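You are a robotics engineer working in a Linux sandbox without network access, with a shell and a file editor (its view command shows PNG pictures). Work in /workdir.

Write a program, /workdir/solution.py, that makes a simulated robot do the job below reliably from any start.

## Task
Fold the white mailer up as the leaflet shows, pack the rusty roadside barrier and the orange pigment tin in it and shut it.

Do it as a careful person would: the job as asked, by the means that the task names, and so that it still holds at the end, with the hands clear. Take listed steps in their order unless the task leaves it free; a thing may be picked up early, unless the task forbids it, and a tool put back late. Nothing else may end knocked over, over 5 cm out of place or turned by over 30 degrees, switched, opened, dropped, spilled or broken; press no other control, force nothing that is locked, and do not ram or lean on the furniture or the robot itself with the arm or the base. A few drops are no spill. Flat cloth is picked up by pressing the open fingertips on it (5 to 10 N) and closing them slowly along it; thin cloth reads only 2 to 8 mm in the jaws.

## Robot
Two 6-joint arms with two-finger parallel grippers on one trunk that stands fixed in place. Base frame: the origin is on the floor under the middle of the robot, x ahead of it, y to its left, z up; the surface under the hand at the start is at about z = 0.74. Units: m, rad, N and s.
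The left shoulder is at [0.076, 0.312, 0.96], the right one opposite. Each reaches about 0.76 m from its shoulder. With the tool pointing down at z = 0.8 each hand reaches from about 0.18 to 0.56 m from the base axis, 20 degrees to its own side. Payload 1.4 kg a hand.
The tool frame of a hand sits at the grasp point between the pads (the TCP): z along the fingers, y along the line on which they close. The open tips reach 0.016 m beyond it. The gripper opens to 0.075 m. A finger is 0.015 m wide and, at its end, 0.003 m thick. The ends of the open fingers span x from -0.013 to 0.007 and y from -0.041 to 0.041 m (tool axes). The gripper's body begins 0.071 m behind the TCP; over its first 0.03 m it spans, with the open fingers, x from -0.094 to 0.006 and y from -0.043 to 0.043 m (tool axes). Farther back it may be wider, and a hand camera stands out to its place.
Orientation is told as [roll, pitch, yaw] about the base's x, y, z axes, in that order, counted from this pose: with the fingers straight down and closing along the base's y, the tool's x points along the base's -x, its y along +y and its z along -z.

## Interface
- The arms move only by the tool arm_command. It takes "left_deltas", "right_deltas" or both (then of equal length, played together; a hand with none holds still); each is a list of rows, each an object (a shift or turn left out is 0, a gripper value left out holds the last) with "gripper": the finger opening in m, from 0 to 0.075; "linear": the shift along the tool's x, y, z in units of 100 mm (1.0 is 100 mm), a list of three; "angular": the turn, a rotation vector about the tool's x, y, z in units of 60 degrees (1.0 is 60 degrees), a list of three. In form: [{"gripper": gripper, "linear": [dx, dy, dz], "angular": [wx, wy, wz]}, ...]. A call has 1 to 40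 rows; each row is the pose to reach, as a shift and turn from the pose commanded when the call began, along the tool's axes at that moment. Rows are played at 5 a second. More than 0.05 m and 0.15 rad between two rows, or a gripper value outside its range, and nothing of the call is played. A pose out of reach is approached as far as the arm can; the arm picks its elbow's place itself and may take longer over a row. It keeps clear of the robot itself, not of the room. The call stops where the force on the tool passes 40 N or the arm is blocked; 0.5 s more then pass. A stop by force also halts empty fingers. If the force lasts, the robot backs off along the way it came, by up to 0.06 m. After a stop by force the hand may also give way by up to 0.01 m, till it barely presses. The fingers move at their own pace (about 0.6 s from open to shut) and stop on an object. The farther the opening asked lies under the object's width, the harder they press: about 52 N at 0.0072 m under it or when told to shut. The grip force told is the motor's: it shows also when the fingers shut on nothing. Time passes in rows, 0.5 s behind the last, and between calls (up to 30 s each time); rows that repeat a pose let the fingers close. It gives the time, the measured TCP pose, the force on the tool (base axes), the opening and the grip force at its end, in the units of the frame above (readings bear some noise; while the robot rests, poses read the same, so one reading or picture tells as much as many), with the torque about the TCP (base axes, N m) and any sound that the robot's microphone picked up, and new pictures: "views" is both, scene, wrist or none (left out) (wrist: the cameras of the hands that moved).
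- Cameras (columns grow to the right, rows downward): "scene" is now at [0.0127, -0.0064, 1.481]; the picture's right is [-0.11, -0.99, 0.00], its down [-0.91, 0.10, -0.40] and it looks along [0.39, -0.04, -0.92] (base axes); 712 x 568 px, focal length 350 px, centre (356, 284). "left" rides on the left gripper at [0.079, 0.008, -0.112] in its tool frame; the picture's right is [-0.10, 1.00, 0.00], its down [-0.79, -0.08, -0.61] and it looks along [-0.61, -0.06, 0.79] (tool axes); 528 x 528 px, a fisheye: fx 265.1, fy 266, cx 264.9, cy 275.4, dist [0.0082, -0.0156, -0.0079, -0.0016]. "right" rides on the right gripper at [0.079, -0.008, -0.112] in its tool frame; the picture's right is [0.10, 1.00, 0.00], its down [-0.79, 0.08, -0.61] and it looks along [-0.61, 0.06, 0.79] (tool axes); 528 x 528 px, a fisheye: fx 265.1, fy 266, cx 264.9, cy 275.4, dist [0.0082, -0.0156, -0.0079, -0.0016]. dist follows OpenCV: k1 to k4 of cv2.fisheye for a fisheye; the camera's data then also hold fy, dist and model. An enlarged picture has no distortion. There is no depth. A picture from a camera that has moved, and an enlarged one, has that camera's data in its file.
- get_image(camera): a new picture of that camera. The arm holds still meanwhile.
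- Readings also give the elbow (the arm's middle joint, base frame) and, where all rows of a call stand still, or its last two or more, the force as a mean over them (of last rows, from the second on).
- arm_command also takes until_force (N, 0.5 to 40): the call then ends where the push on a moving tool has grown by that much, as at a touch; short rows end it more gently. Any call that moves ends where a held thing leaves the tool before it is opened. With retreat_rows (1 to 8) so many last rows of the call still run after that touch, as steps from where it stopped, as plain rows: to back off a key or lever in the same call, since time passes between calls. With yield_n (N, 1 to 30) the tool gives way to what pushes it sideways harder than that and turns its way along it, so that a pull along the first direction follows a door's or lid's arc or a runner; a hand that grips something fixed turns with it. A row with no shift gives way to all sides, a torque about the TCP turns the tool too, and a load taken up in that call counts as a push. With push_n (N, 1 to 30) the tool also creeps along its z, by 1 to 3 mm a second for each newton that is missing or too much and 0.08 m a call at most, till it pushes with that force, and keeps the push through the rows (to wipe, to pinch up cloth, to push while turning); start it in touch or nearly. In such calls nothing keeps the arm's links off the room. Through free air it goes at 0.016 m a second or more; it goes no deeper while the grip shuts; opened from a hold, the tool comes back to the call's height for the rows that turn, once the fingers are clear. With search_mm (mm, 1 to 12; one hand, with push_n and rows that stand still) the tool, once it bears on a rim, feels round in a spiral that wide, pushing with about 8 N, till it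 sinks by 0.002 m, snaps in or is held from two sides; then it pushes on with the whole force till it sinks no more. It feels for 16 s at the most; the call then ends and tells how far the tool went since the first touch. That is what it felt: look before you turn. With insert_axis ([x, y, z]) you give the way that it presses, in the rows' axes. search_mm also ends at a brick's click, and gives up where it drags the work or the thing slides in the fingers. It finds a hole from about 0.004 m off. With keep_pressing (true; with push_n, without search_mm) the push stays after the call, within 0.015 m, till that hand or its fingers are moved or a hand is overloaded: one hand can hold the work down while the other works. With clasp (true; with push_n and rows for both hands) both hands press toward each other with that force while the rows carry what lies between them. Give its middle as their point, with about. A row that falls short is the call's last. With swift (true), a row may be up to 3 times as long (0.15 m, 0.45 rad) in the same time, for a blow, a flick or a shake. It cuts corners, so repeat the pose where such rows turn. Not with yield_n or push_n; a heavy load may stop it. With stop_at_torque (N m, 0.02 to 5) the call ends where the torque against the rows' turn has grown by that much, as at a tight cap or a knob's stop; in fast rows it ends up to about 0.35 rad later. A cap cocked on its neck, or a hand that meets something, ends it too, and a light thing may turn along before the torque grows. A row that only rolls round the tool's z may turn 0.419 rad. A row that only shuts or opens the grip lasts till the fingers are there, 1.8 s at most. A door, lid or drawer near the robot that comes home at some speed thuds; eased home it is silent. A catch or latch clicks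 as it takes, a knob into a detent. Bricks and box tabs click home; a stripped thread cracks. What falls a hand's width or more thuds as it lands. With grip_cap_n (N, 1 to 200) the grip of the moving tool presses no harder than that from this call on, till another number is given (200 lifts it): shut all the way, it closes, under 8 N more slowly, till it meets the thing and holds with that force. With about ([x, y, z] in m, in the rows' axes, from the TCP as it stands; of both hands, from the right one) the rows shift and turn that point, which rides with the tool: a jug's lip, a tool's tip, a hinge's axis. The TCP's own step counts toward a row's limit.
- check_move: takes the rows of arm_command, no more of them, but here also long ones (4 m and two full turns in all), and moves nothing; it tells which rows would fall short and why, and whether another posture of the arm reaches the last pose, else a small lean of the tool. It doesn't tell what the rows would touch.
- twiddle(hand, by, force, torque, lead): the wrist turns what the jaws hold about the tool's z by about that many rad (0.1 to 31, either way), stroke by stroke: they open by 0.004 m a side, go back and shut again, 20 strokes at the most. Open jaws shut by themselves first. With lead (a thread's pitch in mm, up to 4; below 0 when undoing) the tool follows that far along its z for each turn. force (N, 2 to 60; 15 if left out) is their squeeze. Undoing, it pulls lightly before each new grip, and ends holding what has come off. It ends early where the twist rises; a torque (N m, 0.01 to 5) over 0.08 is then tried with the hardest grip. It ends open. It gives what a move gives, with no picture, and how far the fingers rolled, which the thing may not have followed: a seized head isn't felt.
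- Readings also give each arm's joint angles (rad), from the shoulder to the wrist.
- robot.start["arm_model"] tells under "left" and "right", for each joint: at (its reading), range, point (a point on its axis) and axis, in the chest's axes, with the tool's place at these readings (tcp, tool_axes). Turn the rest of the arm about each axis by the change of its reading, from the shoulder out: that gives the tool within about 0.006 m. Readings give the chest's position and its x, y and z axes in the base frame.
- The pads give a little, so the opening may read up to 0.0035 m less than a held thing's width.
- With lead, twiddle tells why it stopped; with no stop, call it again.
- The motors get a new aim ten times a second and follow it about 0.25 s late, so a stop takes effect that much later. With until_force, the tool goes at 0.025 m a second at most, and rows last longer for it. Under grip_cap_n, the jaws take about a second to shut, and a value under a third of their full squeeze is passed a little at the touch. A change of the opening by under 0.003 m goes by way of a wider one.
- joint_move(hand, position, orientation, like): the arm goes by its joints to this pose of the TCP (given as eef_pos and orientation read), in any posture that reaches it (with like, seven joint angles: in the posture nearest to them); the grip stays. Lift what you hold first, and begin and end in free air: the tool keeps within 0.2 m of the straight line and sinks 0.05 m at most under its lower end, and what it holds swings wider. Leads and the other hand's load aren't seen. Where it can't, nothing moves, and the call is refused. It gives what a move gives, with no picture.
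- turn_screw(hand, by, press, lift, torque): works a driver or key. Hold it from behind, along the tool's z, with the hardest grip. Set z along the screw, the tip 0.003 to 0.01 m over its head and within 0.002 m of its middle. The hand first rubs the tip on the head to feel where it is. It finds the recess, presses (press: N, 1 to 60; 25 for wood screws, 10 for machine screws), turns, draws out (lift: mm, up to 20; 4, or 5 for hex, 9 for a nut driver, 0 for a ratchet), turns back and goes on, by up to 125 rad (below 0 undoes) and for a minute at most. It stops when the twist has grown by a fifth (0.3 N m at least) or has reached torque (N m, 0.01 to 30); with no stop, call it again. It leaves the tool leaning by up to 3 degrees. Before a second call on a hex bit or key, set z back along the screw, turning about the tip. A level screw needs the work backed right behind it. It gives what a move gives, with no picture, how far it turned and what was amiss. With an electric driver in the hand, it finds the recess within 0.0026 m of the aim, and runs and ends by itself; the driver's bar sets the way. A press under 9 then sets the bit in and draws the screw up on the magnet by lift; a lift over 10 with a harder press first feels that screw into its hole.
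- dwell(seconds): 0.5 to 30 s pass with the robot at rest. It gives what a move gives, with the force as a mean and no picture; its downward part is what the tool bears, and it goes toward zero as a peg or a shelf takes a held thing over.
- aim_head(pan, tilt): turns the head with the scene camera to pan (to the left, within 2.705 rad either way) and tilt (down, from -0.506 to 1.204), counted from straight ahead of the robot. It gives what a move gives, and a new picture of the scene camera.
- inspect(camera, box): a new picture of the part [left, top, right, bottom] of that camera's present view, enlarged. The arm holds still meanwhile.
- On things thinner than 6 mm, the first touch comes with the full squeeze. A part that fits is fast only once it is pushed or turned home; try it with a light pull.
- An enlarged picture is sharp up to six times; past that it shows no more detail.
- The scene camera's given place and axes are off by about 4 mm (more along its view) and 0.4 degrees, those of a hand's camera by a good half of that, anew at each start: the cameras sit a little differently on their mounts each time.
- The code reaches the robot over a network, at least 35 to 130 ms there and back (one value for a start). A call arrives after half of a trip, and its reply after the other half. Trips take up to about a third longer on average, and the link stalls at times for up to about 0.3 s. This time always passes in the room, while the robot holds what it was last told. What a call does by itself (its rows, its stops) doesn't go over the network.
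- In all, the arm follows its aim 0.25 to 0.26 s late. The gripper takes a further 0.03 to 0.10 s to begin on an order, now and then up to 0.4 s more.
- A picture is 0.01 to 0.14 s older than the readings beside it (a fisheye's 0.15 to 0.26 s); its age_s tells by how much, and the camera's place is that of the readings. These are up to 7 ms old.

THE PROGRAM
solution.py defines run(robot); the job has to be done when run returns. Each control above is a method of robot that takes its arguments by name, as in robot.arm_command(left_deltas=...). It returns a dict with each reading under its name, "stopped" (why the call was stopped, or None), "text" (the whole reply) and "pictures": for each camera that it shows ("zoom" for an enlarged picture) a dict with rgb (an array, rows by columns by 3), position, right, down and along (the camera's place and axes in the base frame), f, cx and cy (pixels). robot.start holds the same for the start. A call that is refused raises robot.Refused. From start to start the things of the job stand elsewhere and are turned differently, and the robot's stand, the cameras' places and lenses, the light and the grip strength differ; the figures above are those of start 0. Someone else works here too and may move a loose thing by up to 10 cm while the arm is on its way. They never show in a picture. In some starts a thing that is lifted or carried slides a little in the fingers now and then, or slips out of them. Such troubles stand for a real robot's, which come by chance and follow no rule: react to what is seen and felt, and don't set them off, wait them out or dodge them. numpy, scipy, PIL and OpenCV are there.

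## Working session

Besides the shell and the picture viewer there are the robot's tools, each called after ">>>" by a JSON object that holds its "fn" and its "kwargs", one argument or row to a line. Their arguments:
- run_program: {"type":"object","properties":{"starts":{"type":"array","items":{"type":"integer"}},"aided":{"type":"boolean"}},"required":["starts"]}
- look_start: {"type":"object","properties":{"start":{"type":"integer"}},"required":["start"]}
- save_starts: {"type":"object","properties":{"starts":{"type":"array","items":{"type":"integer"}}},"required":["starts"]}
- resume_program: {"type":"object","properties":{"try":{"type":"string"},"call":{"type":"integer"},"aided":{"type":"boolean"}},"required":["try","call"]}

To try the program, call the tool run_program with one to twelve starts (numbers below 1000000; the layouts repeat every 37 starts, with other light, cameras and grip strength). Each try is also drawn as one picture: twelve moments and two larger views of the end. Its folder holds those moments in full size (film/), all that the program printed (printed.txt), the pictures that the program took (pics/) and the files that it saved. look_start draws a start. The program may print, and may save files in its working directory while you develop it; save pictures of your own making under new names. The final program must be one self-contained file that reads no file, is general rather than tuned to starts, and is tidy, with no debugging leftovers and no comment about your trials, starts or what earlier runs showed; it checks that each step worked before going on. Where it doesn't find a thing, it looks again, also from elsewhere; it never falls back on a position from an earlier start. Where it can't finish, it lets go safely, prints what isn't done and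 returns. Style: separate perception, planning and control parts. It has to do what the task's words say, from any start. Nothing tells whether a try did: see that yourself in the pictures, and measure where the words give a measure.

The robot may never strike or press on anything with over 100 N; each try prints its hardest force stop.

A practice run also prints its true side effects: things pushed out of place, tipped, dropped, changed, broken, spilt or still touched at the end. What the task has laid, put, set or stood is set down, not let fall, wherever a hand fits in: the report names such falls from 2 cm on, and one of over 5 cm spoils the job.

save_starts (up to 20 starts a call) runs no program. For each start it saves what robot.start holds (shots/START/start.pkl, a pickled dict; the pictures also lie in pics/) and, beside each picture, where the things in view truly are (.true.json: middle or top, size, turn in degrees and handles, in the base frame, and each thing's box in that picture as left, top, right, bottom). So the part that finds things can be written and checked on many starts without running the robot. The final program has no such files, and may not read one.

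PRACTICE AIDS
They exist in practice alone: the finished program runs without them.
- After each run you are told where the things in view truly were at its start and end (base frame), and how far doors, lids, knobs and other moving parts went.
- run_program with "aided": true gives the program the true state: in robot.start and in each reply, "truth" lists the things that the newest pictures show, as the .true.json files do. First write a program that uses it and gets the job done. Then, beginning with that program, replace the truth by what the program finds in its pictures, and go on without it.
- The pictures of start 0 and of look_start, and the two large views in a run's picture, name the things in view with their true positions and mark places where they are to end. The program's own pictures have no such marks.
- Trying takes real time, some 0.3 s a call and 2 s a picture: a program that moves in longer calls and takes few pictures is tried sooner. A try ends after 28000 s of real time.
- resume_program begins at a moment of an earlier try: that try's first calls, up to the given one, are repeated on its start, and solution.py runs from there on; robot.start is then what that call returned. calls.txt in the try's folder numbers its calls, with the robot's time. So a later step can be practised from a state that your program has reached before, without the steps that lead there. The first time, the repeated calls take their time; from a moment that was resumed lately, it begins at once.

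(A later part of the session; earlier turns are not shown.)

```bash
cd /workdir && cat dev/strokes.py dev/moves.py
```

```text
TIP = (1, 0, 16)
FLIP = (-1, 1)
LENGTHS = {"front": 65.4, "inner": 64.6, "wing": 56.5, "flap": 60.5, "ear": 58.7, "lid": 150.0}


def between(states, step=12.0):
    """These states of the mailer with others between, no more than so many degrees or millimetres apart."""
    way = [states[0]]
    for a, b in zip(states[:-1], states[1:]):
        change = max(np.degrees(np.abs(b.angles - a.angles).sum() + np.linalg.norm(rotvec(b.R @ a.R.T))),
                     np.linalg.norm(b.origin - a.origin) / MM / 2)
        count = max(1, int(np.ceil(change / step)))
        way += [a.toward(b, (i + 1) / count) for i in range(count)]
    return way


def flat_on(mailer, name, pitch, flip, lean=0.0):
    """Tool axes with the pads flat on a panel folded farther by the lean, pointing at its crease but for the pitch."""
    along, out, inside = mailer.axes(name)
    c, s = column(cosd(lean)), column(sind(lean))
    out, inside = c * out + s * inside, c * inside - s * out
    return tool_frame(column(sind(pitch)) * along - column(cosd(pitch)) * out, column(np.sign(flip)) * inside)


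def drawn_back(step, distances, opening, mailer=None, touch=None):
    return [Step(step.p - step.R[..., 2] * d * MM, step.R, (0, 0, 0), opening, mailer or step.mailer,
                 step.touch if touch is None else touch) for d in distances]


def lowest_corner(R):
    return 1 + 5 * np.clip(-R[..., 2, 0] / 0.15, -1, 1)


def pinch_stroke(mailer, name, turn, along, pitch, flip, held=None, gap=2.5, press=26.0):
    """Pinches a panel that lies low between its edge and its crease, and tips it up about the inner fingertip."""
    parent, rest = PANELS[INDEX[name]].parent, mailer[name]
    flat = mailer.folded({name: 0})
    touch = ("table", "footing", name, parent, PANELS[INDEX[parent]].parent or parent)
    edge = LENGTHS[name.split()[-1]] * cosd(rest)
    gap = max(gap, (OPEN - edge) / 2 - 2)

    def step(lean, height, opening, state, push=0.0, share=1.0, speed=0.05):
        R = flat_on(mailer.folded({name: 90 + lean}), name, pitch, flip)
        inner = edge + gap - OPEN if opening == OPEN else edge - opening
        place = flat.on(name, along, inner + (1 - share) * opening / 2, height + 1.5)
        return Step(place, R, vector(lowest_corner(R), share * np.sign(flip) * opening / 2, 16), opening, state,
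                    touch, -push * UP, speed)
    tips = [step(lean, 0, held or OPEN - 2 * gap, mailer.folded({name: rest + lean}), press,
                 speed=0.003 if 0 < lean < 3 and rest < 5 else 0.03)
            for lean in (-2, *np.linspace(2, turn, 5))]
    after = mailer.folded({name: sprung_back(rest + turn)})
    return {"hover": [step(-3, 30 + 65 * sind(rest), OPEN, mailer), step(-3, 8, OPEN, mailer)],
            "land": [step(-3, 0, OPEN, mailer, speed=0.02), step(-3, -1, OPEN, mailer, press, 0.45, 0.03)],
            "tip": tips,
            "leave": [step(turn, 1, OPEN, after), step(turn / 2, 15, OPEN, after, speed=0.1),
                      step(-3, 30 + 65 * sind(after[name]), OPEN, after, speed=0.1)]}


def turning_force(state, crease, rest, place):
    """The push at this place that holds a crease at its angle."""
    _, out, inside = state.axes(crease)
    way = np.cross(np.cross(out, inside), np.mean(np.reshape(place, (-1, 3)), 0) - state.on(crease, 0, 0))
    return way / (way @ way) * crease_moment(crease, rest, state[crease])


def grip_stroke(rest, states, name, along, out, pitch, flip, press=0.0, touch=(), lever=None, bearing=None):
    """Takes a raised panel between the pads, leads it through these states and lets go in the last.

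    While a crease turns, the hand presses down with so many newtons, at the grip or at the bearing (X, Y).
    The lever is a crease that is turned by a push rather than by the pads' hold.
    """
    touch = (name, *touch)

    def step(state, force=0.0, aside=0.0):
        place = state.on(name, along, out, aside)
        push = turning_force(state, lever, rest[lever], place) if lever and force else 0
        return Step(place, flat_on(state, name, pitch, flip), TIP, 0, state, touch, push - force * UP,
                    moment=np.cross(state.at(*bearing) - place, -force * UP) if bearing else (0, 0, 0))
    span = LENGTHS[name.split()[-1]]
    corners = rest.on(name, np.array([-25, 25, 0]), np.array([span, span, 30]))
    astray = (corners - states[0].on(name, 0, 0)) @ states[0].axes(name)[2] / MM
    forces = [0.0] + [press * np.any(a.angles != b.angles) for a, b in zip(states[:-2], states[1:])] + [0.0]
    return {"reach": drawn_back(step(states[0], aside=(astray.min() + astray.max()) / 2), (55, 35, 15, 0),
                                min(np.ptp(astray) + 28, OPEN), rest),
            "lead": [step(state, force) for state, force in zip(states, forces)],
            "leave": drawn_back(step(states[-1]), (0, 25, 50), 32)}


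def flatten_stroke(mailer, name, along, out, pitch, flip, start=72, end=178):
    """Leads a wall upright in a grip, presses it on down with the outer fingertip and lets it come back."""
    rest, after = mailer[name], sprung_back(end)

    def step(angle, rested):
        state, slant = mailer.folded({name: angle}), angle - 88
        opening = 3 + (LENGTHS[name] + 8 - np.min(out)) * sind(slant)
        R = flat_on(mailer.folded({name: 88}), name, pitch * (1 - slant / 180), flip)
        place = state.on(name, along, out, -1.5)
        push = turning_force(state, name, rested, place)
        if rested == rest:
            push = push + state.axes(name)[2] * np.interp(angle, (88, 100, 140, 170), (0, 2.5, 3.5, 13))
        return Step(place, R, vector(1, -np.sign(flip) * opening / 2, 16), opening, state,
                    (name, "floor", "table"), push)
    up = grip_stroke(mailer, [mailer.folded({name: a}) for a in (start, 88)], name, along, out, pitch, flip)
    ease = [step(a, after) for a in np.linspace(end, after, 5)[1:]]
    return {"reach": up["reach"], "lead": up["lead"], "press": [step(a, rest) for a in np.linspace(88, end, 7)[1:]],
            "ease": ease, "leave": drawn_back(ease[-1], (0, 25, 55), 36)}


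def leaning(mailer, lean_x, lean_y, roll):
    """Tool axes with the hand leaning toward the mailer's X and Y, and the jaws turned from its X."""
    z = -mailer.way(np.tan(np.radians(lean_x)), np.tan(np.radians(lean_y)), 1.0)
    return tool_frame(z, mailer.way(cosd(roll), sind(roll)))


def pin_stroke(states, x, y, lean_x, lean_y, roll, press=20.0):
    """Presses the floor to the table with shut fingertips while the mailer goes through these states."""
    R = leaning(states[0], lean_x, lean_y, roll)
    flat = [name for name in ("floor", "back", "left wall", "right wall") if all(s[name] < 5 for s in states)]

    def step(state, height, push=0.0, speed=0.08):
        return Step(state.at(x, y, 3 + height), R, vector(lowest_corner(R), 0, 16), 0, state, ("table", *flat),
                    -push * UP, speed)
    return {"hover": drawn_back(step(states[0], 8), (60, 25, 0), 0),
            "land": [step(states[0], 0, 0, 0.02), step(states[0], -1, press, 0.03)],
            "stay": [step(state, -1, press) for state in states[1:]],
            "leave": drawn_back(step(states[-1], 5), (0, 25, 60), 0)}


def clamp_stroke(states, name, along, out, pitch, flip, press=8.0):
    """Holds the mailer to the table by a wall that is locked, while it goes through these states."""
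    mailer, side = states[0], name.split()[0]
    R, place = flat_on(mailer, name, pitch, flip), mailer.on(name, along, out, 3.4 * (side in HANDS))
    touch = [panel for panel in INDEX if panel.startswith(side) and "wing" not in panel]

    def step(state, force=0.0):
        return Step(place, R, TIP, 0, state, touch, -force * UP, moment=0.7 * np.cross(mailer.origin - place, -force * UP))
    return {"hover": drawn_back(step(mailer), (70, 45, 20, 0), 34), "land": [step(mailer), step(mailer, press)],
            "stay": [step(state, press) for state in states[1:]],
            "leave": [step(states[-1])] + drawn_back(step(states[-1]), (0, 30, 70), 34)}


def roll_stroke(mailer, side, along, pitch, tilt, seat=15.0, press=27.0):
    """Pushes a side wall up and its inner wall over with one fingertip, while the other comes to back the wall.

    Then the hand slides down till its body bears on the roll, whose tabs go home at a light squeeze.
    """
    wall, top, roll = (f"{side} {part}" for part in ("wall", "top", "inner"))
    touch = wall, top, roll, side + " front ear", side + " back ear"
    flip = 1 if side == "right" else -1
    low, rest = mailer[wall], mailer[roll]

    def step(raised, rolled, lean, opening, out=39, push=(0, 0)):
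        over = max(rolled - 140, 0) * 2.25
        state = mailer.folded({wall: raised, top: over, roll: rolled - over})
        return Step(state.on(roll, along, out, -1.5), flat_on(state, wall, pitch, flip, 90 - lean - raised),
                    vector(5, flip * opening / 2, 16), opening, state, touch,
                    push[0] * mailer.way(-flip, 0) - push[1] * UP, 0.05)
    home = mailer.folded({wall: 90, top: 90, roll: 90})

    def seated(height, force=0.0, opening=12):
        return Step(home.on(wall, seat - 63.5, 66.5 + height, 3.2), flat_on(home, wall, 46.5, flip), (3, 0, -71),
                    opening, home, (*touch, "floor", "table", *(name + "!" for name in (*touch, "front"))),
                    -force * UP, 0.03)
    return {"reach": drawn_back(step(low, rest, tilt, 20, 17), (45, 28, 12, 0), 20),
            "over": [step(low + 18, rest + 4, tilt, 20, 18, (1.5, 0)), step(low / 3 + 46, rest + 8, tilt, 34, 26, (1.5, 0)),
                     step(70, rest + 10, tilt / 2 + 23, 48, 33, (1.5, 0)), step(83, rest / 2 + 42, 45, 60, 38, (1.5, 0.5)),
                     step(88, 92, 34, 51, push=(2, 1.5)), step(88, 110, 16, 42, push=(2, 3)),
                     step(88, 128, 0, 35, push=(1.5, 3.5))],
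            "home": [step(89, total, 0, opening, push=(1.5, 4)) for total, opening in ((145, 27), (162, 19), (175, 13))],
            "seat": [seated(14, 3), seated(3, 4), seated(2, press / 2), seated(0, press)],
            "leave": [seated(height, opening=26) for height in (8, 40, 85)]}


def leading_corner(R, way):
    return 1 + 6 * np.clip(R[..., 0] @ way / 0.15, -1, 1)


def wing_stroke(mailer, name, along, pitch, flip, out=36.0):
    """Pushes a wing over with one fingertip, while the other goes behind the lid, and pinches it flat."""
    rest, flat = mailer[name], mailer.folded({name: 0})
    R, (_, outward, inside) = flat_on(flat, name, pitch, flip), flat.axes(name)

    def step(angle, clear, rested=rest, lift=0.0):
        state = mailer.folded({name: angle})
        place, thick = state.on(name, along, out, -1.5 - lift), 3 * (angle < 85)
        opening = max(out * sind(angle) - (1.5 + lift) * cosd(angle) + 1.5 + clear - thick, 0)
        push = turning_force(state, name, rested, place)
        return Step(place, R, vector(leading_corner(R, -outward), np.sign(flip) * (opening / 2 + thick), 16), opening,
                    state, (name, "lid"), push - inside * min(push @ inside, 0), 0.04)
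    first, last = step(rest, 12, lift=7), step(95, 9, 95, 6)
    return {"reach": drawn_back(first, (50, 25, 0), first.opening),
            "close": [step(angle, clear) for angle, clear in ((rest + 12, 10), (85, 8), (105, 5), (128, 2), (152, 0), (178, -4))],
            "leave": [step(160, 6, 160, 3), step(128, 8, 128, 4), *drawn_back(last, (0, 25, 45), last.opening)]}


def ajar(mailer, elevation, **more):
    """The mailer with its lid so many degrees short of shut."""
    return mailer.folded({"lid": 180 - mailer["back"] - elevation, **more})


def tuck_stroke(mailer, along, pitch, flip, lean, out=38.0, press=10.0):
    """One fingertip bends the flap under; the other lands on the lid, brings it down and presses it shut."""
    start, rest, across = 180 - mailer["back"] - mailer["lid"], mailer["flap"], mailer.way(1, 0)

    def pose(state, place, finger, slope, opening, push):
        span, down = mailer.way(0, cosd(slope), sind(slope)), mailer.way(0, sind(slope), -cosd(slope))
        R = tool_frame(column(cosd(pitch)) * down + column(sind(pitch)) * across, column(np.sign(flip)) * span)
        return Step(place + column(along) * across * MM, R,
                    vector(leading_corner(R, -UP), finger * np.sign(flip) * opening / 2, 16), opening, state,
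                    ("flap", "lid"), mailer.way(0, *push), 0.04)

    def on_flap(elevation, flap, slope, opening, push, lift=0.0):
        state = ajar(mailer, elevation, flap=flap)
        return pose(state, state.on("flap", 0, out, -1.5 - lift), -1, slope, opening, push)

    def astride(elevation, flap, opening):
        depth = out * sind(flap) + 1.5 - 1.5 * cosd(flap)
        return on_flap(elevation, flap, np.degrees(np.arcsin(depth / opening)) - elevation, opening, (0.3, -3.5))

    def on_lid(elevation, slope, force, lift=0.0):
        state = ajar(mailer, elevation, flap=100)
        return pose(state, state.on("lid", 0, 62, -1.5 - lift), 1, slope, 66, (-force / 4, -force))
    first, high = on_flap(start, rest, lean, 42, (0, 0), 7), max(start - 22, 56)
    return {"reach": drawn_back(first, (45, 20, 0), first.opening),
            "bend": [on_flap(start - 1, rest + 4, lean, 42, (-0.4, -0.5)),
                     on_flap(start - 12, (rest + 80) / 2, lean * 0.7, 42, (-1.2, -2.5)),
                     on_flap((start + 2 * high) / 3, 86, lean * 0.3, 42, (-0.8, -4)), astride(high, 105, 42)],
            "close": [astride(e, 108, 42) for e in np.linspace(high, 47, 4)[1:]]
            + [astride(39, 112, 52), astride(32, 113, 52), astride(25, 110, 52)],
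            "leave": [on_lid(18, 10, 3), on_lid(12, 2, 4), on_lid(12, 2, 0, 6), on_lid(12, 2, 0, 30), on_lid(12, 2, 0, 70)]}


def shut_stroke(mailer, x, out, lean_x, lean_y, roll, press=8.0):
    """Presses the lid down with shut fingertips."""
    R, start = leaning(mailer, lean_x, lean_y, roll), 180 - mailer["back"] - mailer["lid"]

    def step(elevation, height, push=0.0, speed=0.03):
        state = ajar(mailer, elevation, flap=88 + elevation / 2)
        return Step(state.on("lid", x, out, -1.5 - height), R, vector(lowest_corner(R), 0, 16), 0, state,
                    ("lid", "flap"), -push * UP, speed)
    return {"reach": drawn_back(step(start, 10), (50, 20, 0), 0),
            "close": [step(start, 0), step(start / 2, 0, 3), step(0, 0, 4), step(-2, 0, press)],
            "leave": [step(0, 2), step(0, 25, speed=0.08), step(0, 70, speed=0.1)]}


class Move:
    """A stroke whose free values are yet to be chosen; build takes the mailer and those values."""

    def __init__(self, what, build, hands=HANDS, **ranges):
        self.what, self.build, self.hands, self.ranges = what, build, hands, ranges


class Plan:
    """A move with its hand and its values; called with the mailer, it gives the stroke."""

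    def __init__(self, move, hand, cost, values):
        self.move, self.hand, self.cost, self.values = move, hand, cost, values

    def __call__(self, mailer, **more):
        return self.move.build(mailer, **self.values, **more)


def through(mailer, changes):
    """The mailer's states as these changes, of creases or of its pose, are made one after the other."""
    states = [mailer]
    for change in changes:
        states.append(states[-1].folded(change) if isinstance(change, dict) else states[-1].laid(*change))
    return between(states[1:], 15)


SPOTS = {"front": (-80, 80), "inner": (-40, 40, 0, 60), "ear": (-4, 14, 5, 8)}
GRIPS = {"front": dict(along=(-75, 75, 0, 150), out=(22, 35), pitch=(-45, 45, 0, 40)),
         "inner": dict(along=(-45, 45, 0, 60), out=(25, 38), pitch=(-45, 45, 0, 40)),
         "ear": dict(along=(-12, 16), out=(18, 38), pitch=(-55, 125)),
         "flap": dict(along=(-55, 55, 0, 80), out=(28, 42), pitch=(-50, 50, 0, 40)),
         "wing": dict(along=(-24, -10), out=(26, 42), pitch=(20, 100))}


def pinch_move(name, hands=HANDS):
    def build(mailer, along, **values):
        beside_notch = np.sign(along) * (24 + 0.7 * np.abs(along)) if name == "front" else along
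        return pinch_stroke(mailer, name, 48, beside_notch, **values)
    return Move(f"the edge of the {name}", build, hands, along=SPOTS[name.split()[-1]], pitch=(-35, 35, 0, 12), flip=FLIP)


def bend_move(name, changes, press=3.0, hands=HANDS, touch=(), lever=None, bearing=None, **ranges):
    def build(mailer, **values):
        return grip_stroke(mailer, through(mailer, changes), name, press=press, touch=touch, lever=lever,
                           bearing=bearing, **values)
    return Move("the " + name, build, hands, **{**GRIPS[name.split()[-1]], **ranges}, flip=FLIP)


def back_ear_move(side):
    ear = side + " back ear"
    return bend_move(ear, [{ear: 60}, {ear: 154}, {ear: 95}], out=(20, 32), pitch=(-55, 55, 0, 45))


def back_wall_move(side, angle):
    ear = side + " back ear"
    return bend_move(ear, [{ear: 88}, {"back": angle}, {"back": sprung_back(angle) + 3}], 6.0, lever="back")


def front_ear_move(side):
    ear = side + " front ear"

    def build(mailer, **values):
        changes = [{ear: mailer[ear], "front": 88}, {ear: 160}, {ear: 90}, {"front": 90}]
        return grip_stroke(mailer, through(mailer, changes), ear, press=4.0, bearing=(0, -61.5), **values)
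    return Move("the " + ear, build, along=(-8, 6), out=(28, 42), pitch=(55, 125, 90, 25), flip=FLIP)


def side_move(side):
    wall, inner = side + " wall", side + " inner"
    return bend_move(inner, [{inner: 55}, {wall: 25, inner: 65}, {wall: 60, inner: 58}, {wall: 84, inner: 44},
                             {wall: 44, inner: 46}], 1.0, [side], (side + " back ear", side + " front ear"), wall)


def flatten_move(hand):
    return Move("the front wall", lambda mailer, **values: flatten_stroke(mailer, "front", **values), [hand],
                along=(-70, 70, 0, 60), out=(44, 48), pitch=(-30, 30, 0, 15), flip=FLIP)


def roll_move(side):
    return Move(f"the {side} roll", lambda mailer, **values: roll_stroke(mailer, side, **values), [side],
                along=(-30, 20), pitch=(0, 50), tilt=(46, 60, 56, 6))


def pin_move(hand, states=(), x=(-20, 62)):
    side = 1 if hand == "right" else -1
    return Move("the floor", lambda mailer, x, **values: pin_stroke([mailer, *states], side * x, **values), [hand],
                x=x, y=(-25, 50), lean_x=(-35, 35, 0, 20), lean_y=(-35, 35, 0, 20), roll=(-180, 180))


def side_pin_move(hand, states=()):
    return pin_move(hand, states, (110, 152))


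def clamp_move(hand, states=()):
    wall = hand + " wall"
    return Move("the " + wall, lambda mailer, **values: clamp_stroke([mailer, *states], wall, **values), [hand],
                along=(-30, 25), out=(25, 42), pitch=(10, 60, 25, 25), flip=FLIP)


def front_clamp_move(hand, states=()):
    way = 1 if hand == "right" else -1

    def build(mailer, along, lean, **values):
        return clamp_stroke([mailer, *states], "front", way * along, pitch=-way * lean, **values)
    return Move("the front", build, [hand], along=(-20, 45, 15, 40), out=(28, 40), lean=(10, 52, 35, 25), flip=FLIP)


def prop_move(hand, states=()):
    """Holds the back wall upright, and the mailer to the table, by a back ear."""
    ear = hand + " back ear"

    def build(mailer, **values):
        upright = through(mailer, [{ear: 88}, {"back": 90}])
        stroke = grip_stroke(mailer, upright + upright[-1:], ear, press=6.0, lever="back", bearing=(0, 61.5), **values)
        stroke["lead"].pop()
        held = stroke["lead"][-1]
        stroke["stay"] = [Step(held.p, held.R, (0, 0, 0), 0, state, held.touch) for state in (held.mailer, *states)]
        return stroke
    return Move("the " + ear, build, [hand], along=(-5, 18), out=(25, 42), pitch=(20, 80, 60, 25), flip=FLIP)


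def slide_move(mailer, name, way):
    """Slides the mailer by a raised panel; the front wall is stood up on the way."""
    held = max(mailer[name], 62)
    changes = [{name: held}, {name: max(held, 90)}, *way[:-1:3], way[-1], {name: max(mailer[name], 54)}]
    return bend_move(name, changes, **({"pitch": (-55, 125)} if "ear" in name else {}))


def flap_move(angle):
    return bend_move("flap", [{}, {"flap": angle}, {"flap": sprung_back(angle) + 3}], 5.0, bearing=(0, 55))


def wing_move(side, angle):
    wing = side + " wing"
    return bend_move(wing, [{}, {wing: angle}, {wing: sprung_back(angle) + 3}], 5.0, [side], bearing=(0, 55))


def wing_flat_move(side):
    wing = side + " wing"
    return Move("the " + wing, lambda mailer, **values: wing_stroke(mailer, wing, **values), [side],
                along=(-28, 0), pitch=(10, 55, 25, 25), flip=FLIP)


def tuck_move(hand):
    way = 1 if hand == "right" else -1

    def build(mailer, tilt, **values):
        return tuck_stroke(mailer, pitch=-way * tilt, **values)
    return Move("the flap", build, [hand], along=(-20, 20, 0, 10), tilt=(5, 40, 22, 12), lean=(0, 35, 0, 25), flip=FLIP)


def shut_move():
    return Move("the lid", shut_stroke, x=(-40, 40, 0, 30), out=(85, 105), lean_x=(-30, 30, 0, 20),
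                lean_y=(-30, 15, 0, 20), roll=(-180, 180))
```

```bash
cd /workdir && cat dev/ctrl.py dev/work.py dev/e24.py dev/e22.py dev/e23.py dev/dbg.py
```

```text
class Arm:
    """What is known of one arm: its errors, its last command and the true angles that this aims at."""

    def __init__(self, hand, reading):
        self.hand, self.kin = hand, Kinematics(hand)
        self.offsets = np.zeros(6)
        self.trim, self.drag, self.torque, self.shift = np.zeros(6), np.zeros(6), np.zeros(6), np.zeros(3)
        self.read(reading)
        self.aim, self.target, self.opening, self.adrift = self.pose, self.angles(), min(self.width, OPEN), True

    def read(self, reading):
        self.pose = np.array(reading[self.hand + "_eef_pos"]), from_rpy(reading[self.hand + "_orientation"])
        self.measured = self.kin.inverse(*self.pose)[0]
        self.width = reading[self.hand + "_grip_width"] / MM
        self.force = np.array(reading[self.hand + "_force"])

    def reoffset(self, offsets):
        self.target, self.offsets = self.target + offsets - self.offsets, offsets

    def angles(self):
        return self.measured + self.offsets + self.kin.sag(self.measured) - self.kin.FLEX * self.torque

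    def place(self, tip=(0, 0, 0)):
        p, R = self.kin.forward(self.angles())[:2]
        return p + self.shift + R @ tip * MM

    def lag(self):
        """How far the hand is from where it was to go."""
        return np.linalg.norm(self.kin.forward(self.target)[0] + self.shift - self.place())

    def command(self, q, torque):
        """The pose to ask for, so that the soft joints come to rest at q under this load."""
        self.drag = np.clip(self.drag + (q - self.target) / 0.002, -1, 1)
        self.target, self.torque = q, torque
        give = torque * (1 / self.kin.STIFFNESS + self.kin.FLEX) + self.kin.FRICTION * self.drag + self.trim
        return self.kin.forward(q - self.offsets - self.kin.sag(q - self.offsets) + give)[:2]

    def goal(self, step):
        """The angles and the torques for a step; a push is eased where the wrist would lag too far behind its aim."""
        q = self.kin.inverse(step.p - self.shift, step.R)[0]
        torque = self.kin.torques(q, step.tip, step.push, step.moment)
        lag = np.linalg.norm(torque / self.kin.STIFFNESS @ self.kin.forward(q)[3])
        return q, torque / max(1.0, lag / 0.375), step.opening, step.speed


class Hands:
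    """Plays steps on the arms."""

    def __init__(self, robot):
        self.robot, self.reply, self.clicks = robot, robot.start, 0
        self.arms = {hand: Arm(hand, robot.start) for hand in HANDS}

    def __getitem__(self, hand):
        return self.arms[hand]

    def play(self, rows, **options):
        """Rows are (position, axes, opening) for each hand. Tells whether all of them ran."""
        for first in range(0, len(next(iter(rows.values()))), 40):
            for hand, poses in rows.items():
                p0, R0 = self[hand].aim
                options[hand + "_deltas"] = [
                    {"gripper": float(opening * MM), "linear": (R0.T @ (p - p0) * 10).tolist(),
                     "angular": (rotvec(R0.T @ R) * 3 / np.pi).tolist()} for p, R, opening in poses[first:first + 40]]
            self.reply = self.robot.arm_command(**options)
            self.clicks += self.reply["text"].count("click")
            for arm in self.arms.values():
                arm.read(self.reply)
            for hand, poses in rows.items():
                *self[hand].aim, self[hand].opening = poses[first:first + 40][-1]
            if self.reply["stopped"] or "out of reach" in self.reply["text"]:
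                for hand in rows:
                    arm = self[hand]
                    arm.torque = np.zeros(6)
                    arm.aim, arm.target, arm.adrift = arm.pose, arm.angles(), True
                return False
        return True

    def run(self, goals, **options):
        """Goals are (angles, torques, opening, speed), as many for each hand."""
        rows = {hand: [] for hand in goals}
        for legs in zip(*goals.values()):
            count = 1
            for hand, (q, torque, _, speed) in zip(goals, legs):
                arm = self[hand]
                ends = np.array([arm.target + arm.torque / arm.kin.STIFFNESS, q + torque / arm.kin.STIFFNESS])
                p, R = arm.kin.forward(np.linspace(*ends, 9))[:2]
                shift = 8 * np.linalg.norm(np.diff(p, axis=0), axis=1).max()
                turn = 8 * np.linalg.norm(rotvec(R[1:] @ R[:-1].transpose(0, 2, 1)), axis=1).max()
                count = max(count, int(np.ceil(max(shift / (0.2 * speed), turn / min(0.1, 2 * speed)))))
            for hand, (q, torque, opening, _) in zip(goals, legs):
                arm = self[hand]
                for qi, ti in zip(np.linspace(arm.target, q, count + 1)[1:],
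                                  np.linspace(arm.torque, torque, count + 1)[1:]):
                    rows[hand].append((*arm.command(qi, ti), opening))
        return self.play(rows, **options)

    def follow(self, hand, steps, **options):
        return self.run({hand: [self[hand].goal(step) for step in steps]}, **options)

    def together(self, steps):
        return self.run({hand: [self[hand].goal(step) for step in steps[hand]] for hand in steps})

    def insist(self, hand, steps, **options):
        """Follows steps that may well be stopped on the way, each to its end."""
        for step in steps:
            any(self.follow(hand, [step], **options) for _ in range(3))

    def steer(self, hand, steps, within=0.016):
        """Follows steps in contact, and adds what one falls short by to the next; gives how many were reached."""
        arm = self[hand]
        for reached, step in enumerate(steps):
            if not self.follow(hand, [step]) or arm.lag() > within:
                return reached
            tell(JJ, hand, "steer")
            arm.trim = np.clip(arm.trim + 0.7 * (arm.target - arm.angles()), -arm.kin.TRIM, arm.kin.TRIM)
        return len(steps)

    def travel(self, hand, way, opening):
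        """Goes through free air by these joint angles."""
        arm = self[hand]
        arm.trim = np.zeros(6)
        done = self.run({hand: [(q, np.zeros(6), opening, 0.16) for q in way + way[-1:]]})
        if done and (arm.adrift or np.abs(arm.angles() - arm.target).max() > 0.03):
            arm.aim, arm.adrift = arm.kin.forward(arm.measured + arm.kin.FRICTION * arm.drag)[:2], False
            arm.target = arm.angles()
            done = self.run({hand: [(way[-1], np.zeros(6), opening, 0.16)]})
        return done

    def settle(self, hand, within=0.001):
        """Works off what the joints' friction leaves of the last move in free air."""
        arm = self[hand]
        for _ in range(3):
            miss = arm.target - arm.angles()
            if arm.lag() < within:
                break
            off = np.abs(miss) > 0.0012
            arm.trim = arm.trim + 0.8 * np.clip(miss, -0.02, 0.02) * off
            arm.drag = np.where(off, np.clip(arm.drag + 1.2 * np.sign(miss), -1, 1), arm.drag)
            self.play({hand: [(*arm.command(arm.target, arm.torque), arm.opening)]})

    def anchor(self, hand, step):
        """Takes a hand that has made contact to be where this step has it."""
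        arm = self[hand]
        arm.shift = arm.shift + step.p + step.R @ step.tip - arm.place(step.tip / MM)

    def squeeze(self, hand, opening, force=200):
        """Moves the fingers alone and gives the width that they come to."""
        self.play({hand: [(*self[hand].aim, opening)] * 2}, grip_cap_n=force)
        return self[hand].width


class Stuck(Exception):
    """A step can't be done."""


class Astray(Exception):
    """Things aren't as a stroke took them to be."""


def other(hand):
    return HANDS[1 - HANDS.index(hand)]


class Workplace:
    """What the robot knows of the table, and its ways to look and to get about."""

    def __init__(self, robot):
        self.hands, self.room = Hands(robot), Room()
        self.eyes, self.planner = Eyes(robot, self.hands), Planner(self.room)
        self.mailer = self.wood = self.holding = None
        self.unsure = {}

    def obstacle(self, hand):
        """The other arm as it stands."""
        arm = self.hands[other(hand)]
        return arm_balls(arm.kin, arm.angles(), arm.width), RADII

    def go(self, hand, q, opening):
        arm = self.hands[hand]
        way = self.planner.route(hand, arm.target, q, max(opening, arm.width), self.mailer, self.obstacle(hand))
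        if way is None or not self.hands.travel(hand, way, opening):
            raise Stuck(f"the {hand} hand finds no free way")

    def go_to(self, hand, step):
        self.hands[hand].shift = np.zeros(3)
        self.go(hand, self.hands[hand].goal(step)[0], step.opening)

    def park(self, hand):
        kin = self.hands[hand].kin
        q = kin.inverse(np.array([0.17, 0.55 * kin.side, 1.0]), rot(UP, 0.9 * kin.side) @ DOWN)[0]
        if np.abs(q - self.hands[hand].target).max() > 0.2:
            self.go(hand, q, OPEN)

    def survey(self):
        """Finds the table, the blank, the leaflet and the goods with the arms out of the way."""
        for hand in HANDS:
            self.park(hand)
        for pan, tilt in ((0.0, 1.15), (0.3, 1.1), (-0.3, 1.1)):
            view = self.eyes.scene(pan, tilt)
            top = Overhead(view, (0.1, -0.6), (0.95, 0.75), 0.005)
            self.wood = wood_colour(top)
            found = [] if self.wood is None else find_mailer(view, self.wood, Mailer([0.4, 0.15, TABLE], np.eye(3)))
            if found:
                self.mailer = found[0]
                break
        else:
            raise Stuck("the flat mailer isn't to be seen")
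        room = self.room
        table = room.near, room.far, room.right, room.left = find_table(top, self.wood)
        room.far = max(room.far, room.near + 0.55)
        leaflet = find_leaflet(top, self.wood, table, covered_by(self.mailer, view, top, 0.02))
        room.blocks["next table"] = Block((0.6, room.right - 0.33, TABLE), (0.8, 0.6, 0.18))
        room.blocks["leaflet"] = leaflet or leaflet_at(room.near + 0.33, room.right + 0.48, 0.0, 0.5)
        room.blocks.update(find_goods(view, self.wood, table, self.mailer))

    def calibrate(self):
        """Learns the errors of both arms and all cameras from the outline of the flat blank."""
        sights, mounts = [], {}
        for hand in HANDS:
            measured = []
            for q in self.planner.lookouts(hand, self.mailer, 6):
                self.go(hand, q, OPEN)
                view, read = self.eyes.raw(hand)
                measured += [e for e in [self.eyes.learn_mount(hand, view, read)] if e is not None]
                mounts[hand] = np.median(measured, 0) if measured else np.zeros(3)
                sight = self.eyes.sight(hand, view, read, self.mailer)
                if sight is not None:
                    sights.append(sight)
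                    self.mailer = self.eyes.calibrate(sights, self.mailer, {h: mounts.get(h, np.zeros(3)) for h in HANDS})
            self.park(hand)
        self.eyes.calibrate_head(self.mailer)
        return sights

    def look(self, *hands, unsure=None):
        """Brings the mailer's state up to date, and the places of the hands that look.

        unsure gives the angles between which some creases may be.
        """
        views = [self.eyes.wrist(hand) for hand in hands]
        hubs = [view.hub for view in views]
        views.append(self.eyes.close_up(rim_of(self.mailer)))
        self.unsure.update(unsure or {})
        mailer, agreed, expected = self.eyes.track(self.mailer, views, self.unsure)
        if agreed.sum() < 0.45 * expected.sum():
            raise Astray
        self.mailer, self.unsure = mailer, {}
        for hand, view, hub in zip(hands, views, hubs):
            self.hands[hand].shift = view.hub - hub

    def withdraw(self, hand):
        """Opens a hand a little and draws it back and up."""
        arm = self.hands[hand]
        p, R = arm.kin.forward(arm.angles())[:2]
        if self.room.gaps(arm_balls(arm.kin, arm.angles(), arm.width), self.mailer).min() < 3:
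            way = [Step(p + shift, R, (0, 0, 0), min(arm.width + 14, OPEN), None)
                   for shift in (0 * UP, -0.03 * R[:, 2], -0.05 * R[:, 2] + 0.05 * UP)]
            arm.shift = np.zeros(3)
            self.hands.follow(hand, [step for step in way if arm.kin.inverse(step.p, R)[1] > 0] or way[:1])

    def find_again(self):
        """Takes the hands away and looks for the mailer all over the table."""
        self.holding = None
        for hand in HANDS:
            self.withdraw(hand)
        for hand in sorted(HANDS, key=lambda hand: -self.hands[hand].place()[2]):
            self.park(hand)
        for pan, tilt in ((0.0, 1.15), (0.3, 1.1), (-0.3, 1.1), (0.0, 1.15)):
            view, best = self.eyes.scene(pan, tilt), (0.55, None)
            unsure = {**{name: (self.mailer[name] - 20, self.mailer[name] + 20) for name in INDEX
                         if self.mailer[name] > 10 and name != "floor"}, **self.unsure}
            for guess in find_mailer(view, self.wood, self.mailer, 3):
                mailer, agreed, expected = self.eyes.track(guess, [self.eyes.close_up(rim_of(guess))], unsure, LOOSE)
                best = max(best, (agreed.sum() / max(expected.sum(), 50), mailer), key=lambda pair: pair[0])
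                if best[0] > 0.75:
                    break
            if best[1] is not None:
                self.mailer, self.unsure = best[1], {}
                return
        raise Stuck("the mailer isn't to be seen")

    def plan(self, *moves, mailer=None, beside=None, rounds=5):
        """The best plan for any of these moves; from a cost of 100 on it can't be done."""
        mailer, best = mailer or self.mailer, None
        for move in moves:
            for hand in move.hands:
                if (self.holding and self.holding[0] == hand) or (best and best.cost < 2):
                    continue
                others = self.obstacle(hand) if self.holding else beside
                cost, values = self.planner.choose(hand, lambda **v: move.build(mailer, **v), move.ranges, others, rounds)
                if best is None or cost < best.cost:
                    best = Plan(move, hand, cost, values)
        return best

    def approach(self, *plans):
        """Goes to where strokes begin and gives them as they fit what the hands see from there."""
        for plan in plans:
            if plan.cost >= 100:
                raise Stuck(f"no hand can get at {plan.move.what}")
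        if not self.holding and len(plans) == 1:
            self.park(other(plans[0].hand))
        for plan in plans:
            self.go_to(plan.hand, steps_of(plan(self.mailer))[0])
        planned = self.mailer
        self.look(*(plan.hand for plan in plans))
        if np.linalg.norm(self.mailer.at(0, -100) - planned.at(0, -100)) > 0.02:
            raise Astray
        return [plan(self.mailer) for plan in plans]
EACH=True; RECOVER=True
def run(robot):
    stages(robot,Job,[('wings',0),('slide3',lambda J:J.slide_to(np.array([0.38,0.0,-90]))),('rflat',lambda J:J.flatten_wing('right')),('lflat',lambda J:J.flatten_wing('left')),
      ('flap',lambda J:J.crease('flap',flap_move(88),32)),
      ('tuck',lambda J:J.shut()),
      ('shut',lambda J:J.close(J.plan(shut_move()),{'lid':(60,100)})),
      ('end2',lambda J:(J.park('left'),J.park('right'),J.look()))])
EACH=True; RECOVER=False
def fine(J,h,tag):
    tell(J,h,tag); print('      ',' '.join(f"{ab(k)}={TR[k]:.1f}{'' if SPY.fresh[k]==SPY.n else '?'}" for k in ('front','back','right wall','right top','right inner','right front ear','right back ear')),f"sum={TR['right top']+TR['right inner']:.1f}")
def seat(J):
    plan=J.plan(roll_move('right')); st=J.approach(plan); h='right'; H=J.hands
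    H.follow(h,st['reach'])
    for s in st['over']+st['up']+st['home'][:2]:
        H.follow(h,[s],grip_cap_n=25); tell(J,h,'rolled')
    H.squeeze(h,26,25)
    for s in st['seat'][:2]: s.opening=26
    H.follow(h,st['seat'][:2]); fine(J,h,'seat26')
    J.st=st
def press(J):
    st=J.st; h='right'; H=J.hands
    snap(J,h)
    H.squeeze(h,12,25); fine(J,h,'12')
    for s in st['seat'][2:]: H.follow(h,[s]); fine(J,h,'press')
    snap(J,h)
    for o,c in ((5,8),(5,15),(5,30),(13,30),(5,8),(14,30)):
        H.squeeze(h,o,c); fine(J,h,f'o{o} cap{c}')
        if H.clicks: return
    s=st['seat'][-1]; place=s.p+s.R@s.tip; m=s.mailer
    for ang,o,f in ((-3,14,27),(-6,14,27),(-6,9,27),(0,14,27),(4,14,27),(0,12,33),(0,5,33)):
        R=rot(m.way(0,1),np.radians(ang))@s.R
        H.follow(h,[Step(place,R,s.tip/MM,o,m,s.touch,-f*UP,0.03)],grip_cap_n=10); fine(J,h,f'roll{ang} o{o} f{f}')
        if H.clicks: return
def off(J):
    H=J.hands; H.squeeze('right',26); H.follow('right',J.st['leave']); fine(J,'right','off'); snap(J,'right')
def run(robot):
    stages(robot,Job,[('hold',0),('seat',seat),('press',press),('off',off)])
EACH=True; RECOVER=True
def peek(J):
    for xy in ((0.40,-0.359),(0.401,-0.219)):
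        for dz,yaw,lean in ((0.07,0.3,0),(0.10,-1.2,0.3)):
            R=rot(UP,yaw)@rot((0,1,0),-lean)@DOWN
            J.go_to('right',Step(np.r_[xy,TABLE+dz],R,TIP,OPEN,None)); v=J.eyes.wrist('right')
            pickle.dump({**v.__dict__,'tones':None},open(f'peek{SPY.n}.pkl','wb'))
    J.park('right'); J.eyes.close_up(np.array([[0.3,-0.42,TABLE],[0.5,-0.17,TABLE]]))
def run(robot):
    stages(robot,Job,[('end',0),('peek',lambda J:(J.find_again(),peek(J))),('slide2',lambda J:J.slide_to(np.array([0.39,0.0,-90]))),
      ('wings',lambda J:[J.crease(s+' wing',wing_move(s,100),36) for s in HANDS]),('flap',lambda J:J.crease('flap',flap_move(88),32)),
      ('slide3',lambda J:J.slide_to(np.array([0.38,0.0,-90]))),('in',lambda J:J.shut()),
      ('tuck',lambda J:J.close([J.plan(tuck_move())],{'lid':(20,80),'flap':(40,116)})),
      ('shut',lambda J:J.close([J.plan(shut_move())],{'lid':(40,93)})),
      ('end2',lambda J:(J.park('left'),J.park('right'),J.look()))])

np.set_printoptions(precision=3, suppress=True, linewidth=220)
import builtins, pickle, os, time, sys, traceback
from PIL import Image
_log=open('log.txt','w')
def print(*a,**k): builtins.print(*a,**k,file=_log,flush=True)
TR={}
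def short(n): return n[13:].replace('outer wall','wall').replace('wall top','top').replace('inner wall','inner').replace('lid wing','wing').replace('tuck flap','flap').replace('front wall','front').replace('back wall','back')
def ab(n): return n.replace('left ','L').replace('right ','R').replace('front ear','fe').replace('back ear','be').replace(' ','')
class Spy:
    def __init__(s,robot,n=0): s.r=robot; s.n=n; s.start=robot.start; s.Refused=robot.Refused; s.fresh={}; s.t=0; s.upd(robot.start)
    def upd(s,r):
        s.t=r.get('time',s.t)
        for t in r.get('truth',[]):
            k=short(t['name']) if 'now' in t else t['name']; TR[k]=t['now'] if 'now' in t else t; s.fresh[k]=s.n
    def __getattr__(s,name):
        f=getattr(s.r,name)
        def call(**k):
            r=f(**k); s.n+=1; s.upd(r); open('texts.txt','a').write(f'#{s.n} {name} '+str({a:(len(b) if isinstance(b,list) else b) for a,b in k.items()})+'\n'+str(r.get('text'))+'\n')
            if r.get('stopped'): print(f'   !! call {s.n} stopped:',r['stopped'])
            if 'out of reach' in r.get('text',''): print(f'   !! call {s.n}',[l for l in r['text'].split('\n') if 'out of reach' in l][0][45:])
            if 'heard' in r.get('text',''): print(f'   ~~ call {s.n}',r['text'][r['text'].index('heard'):].split('\n')[0])
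            return r
        return call
SPY=JJ=None
def truth_line(m=None):
    out=[f"{ab(k)}={TR[k]:.0f}{'' if SPY.fresh[k]==SPY.n else '?'}" for k in INDEX if k in TR and abs(TR[k])>1.5]
    t=TR.get('white mailer')
    if t: out.append(f"@{t['centre'][0]*1000:.0f},{t['centre'][1]*1000:.0f},{t['yaw']:.0f}"+(f" z{t['centre'][2]*1000-741:.0f} tilt{t['tilt']}" if t['tilt'] or t['centre'][2]>0.7425 else ''))
    return ' '.join(out)
def est_line(m): return ' '.join(f"{ab(k)}={m[k]:.0f}" for k in INDEX if abs(m[k])>3.5)+f" @{m.origin[0]*1000:.0f},{m.origin[1]*1000:.0f},{m.yaw:.0f}"
def diff_line(m):
    t=TR.get('white mailer')
    if not t: return ''
    return 'true: '+' '.join(f"{ab(k)}={TR[k]:.0f}" for k in INDEX if k in TR and SPY.fresh[k]>=SPY.n-1 and abs(TR[k]-m[k])>3.5)+' '+truth_line().split('@')[-1]
LAST={}
def changes():
    out=[f"{ab(k)}={TR[k]:.0f}" for k in INDEX if k in TR and abs(TR[k]-LAST.get(k,0))>1.5]
    LAST.update({k:TR[k] for k in INDEX if k in TR and abs(TR[k]-LAST.get(k,0))>1.5})
    return ' '.join(out)+' @'+truth_line().split('@')[-1]
def overlay(view,m):
    im=view.rgb.copy(); im[view.blocked]=im[view.blocked]*0.6+[0,0,60]
    panel,place,pix,nor=outline_in(view,m.frames)
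    if len(pix):
      off,f=find_edges(view,pix,nor,3)
      for p,o,ff in zip(pix,off,f): cv2.circle(im,tuple(np.round(p*16).astype(int).tolist()),16,(0,200,0) if ff and abs(o)<1.5 else (255,0,0),-1,cv2.LINE_AA,4)
    return im
def tell(J,h,tag):
    a=J.hands[h]; m=J.mailer; R=a.kin.forward(a.angles())[1]
    loc=lambda p:np.round((p-m.origin)@m.R*1000).astype(int).tolist()
    e=(a.place()-a.kin.forward(a.target)[0]-a.shift)@m.R*1000
    print(f"  [{SPY.n}] {tag} {h[0].upper()} tip{loc(a.place(TIP))} err{np.round(e).astype(int).tolist()} w={a.width:.1f} F{np.round(a.force@m.R).astype(int).tolist()} |",changes())
def snap(J,h=None,scene=True):
    if h: J.eyes.wrist(h)
    if scene: J.eyes.close_up(rim_of(J.mailer))
def instrument(cls):
    track=Eyes.track
    def track2(s,m,views,*aa):
        pickle.dump((m,[{**v.__dict__,'tones':None} for v in views],aa,{k:TR[k] for k in TR if SPY.fresh[k]>=SPY.n-2}),open(f'look{SPY.n:03}.pkl','wb'))
        r=m2,ag,ex=track(s,m,views,*aa); ims=[overlay(v,m2) for v in views]; H=max(i.shape[0] for i in ims)
        Image.fromarray(np.hstack([np.pad(i,((0,H-i.shape[0]),(0,0),(0,0))) for i in ims])).save(f'ov{SPY.n:03}.jpg',quality=88)
        print(f"  [{SPY.n}] look {ag.sum():.0f}/{ex.sum():.0f}",est_line(m2),'|',diff_line(m2))
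        return r
    Eyes.track=track2
    fa=cls.find_again
    def fa2(s): print('  !! ASTRAY',(['']*3+traceback.format_exc().strip().split('\n'))[-3].strip()[-60:]); assert RECOVER; return fa(s)
    cls.find_again=fa2
    choose=Planner.choose
    def choose2(s,hand,build,ranges,*a,**k):
        c,v=choose(s,hand,build,ranges,*a,**k)
        s.count=getattr(s,'count',0)+1
        return c,v
    Planner.choose=choose2
    app=cls.approach
    def app2(s,*plans):
        for plan in plans: print(f"  plan({s.planner.count}) {plan.move.what} {plan.hand[0].upper()} {plan.cost:.1f}",' '.join(f'{k}={x:.0f}' for k,x in plan.values.items())); s.planner.count=0
        return app(s,*plans)
    cls.approach=app2
def checkpoint(J,name):
    r=J.hands.robot; rep=J.hands.reply; J.hands.robot=J.eyes.robot=None; J.hands.reply={k:v for k,v in rep.items() if k!='pictures'}
    pickle.dump((J,SPY.n,dict(TR)),open(f'cp_{name}.pkl','wb')); J.hands.robot=J.eyes.robot=r
    print(f'== {name} call {SPY.n} t={SPY.t:.0f} real={time.time()-T0:.0f}')
T0=time.time()
def begin(robot,cls):
    """new job, or the one of /workdir/resume.txt when resumed"""
    global SPY
    if robot.start.get('time',0)>0.5:
        path=open('/workdir/resume.txt').read().strip(); J,n,tr=pickle.load(open(path,'rb'))
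        SPY=Spy(robot,n); TR.update(tr); SPY.fresh={k:0 for k in TR}; J.hands.robot=J.eyes.robot=SPY; J.__class__=cls; J.__dict__.setdefault('unsure',{}); J.hands.__dict__.setdefault('clicks',0)
        return J,path.split('cp_')[-1][:-4]
    SPY=Spy(robot); return cls(SPY),None
def stages(robot,cls,todo,until=None):
    register(); instrument(cls); J,done=begin(robot,cls); globals()['JJ']=J; names=[n for n,_ in todo]
    try:
        for n,f in todo[names.index(done)+1 if done else 0:]:
            print('>>',n); f(J); checkpoint(J,n)
            if n==until: break
    except Exception: print(traceback.format_exc()[-900:])
def register():
    import types
    m=types.ModuleType('sol'); sys.modules['sol']=m; mine=Mailer.__module__
    for k,v in list(globals().items()):
        if isinstance(v,type) and v.__module__==mine: v.__module__='sol'; setattr(m,k,v)
def cal(J):
    s=J.calibrate(); print(len(s),'sights',[(h,np.degrees(J.eyes.errors[h][:6]).round(1),(J.eyes.errors[h][6:9]*1000).round(1)) for h in HANDS],J.eyes.head_error*1000)
    J.look()
def sur(J):
    J.survey(); r=J.room; print(np.round([r.near,r.far,r.right,r.left],3),est_line(J.mailer),{k:(b.centre.round(3).tolist(),round(np.degrees(b.yaw))) for k,b in J.room.blocks.items()})
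EACH=False; RECOVER=True
```

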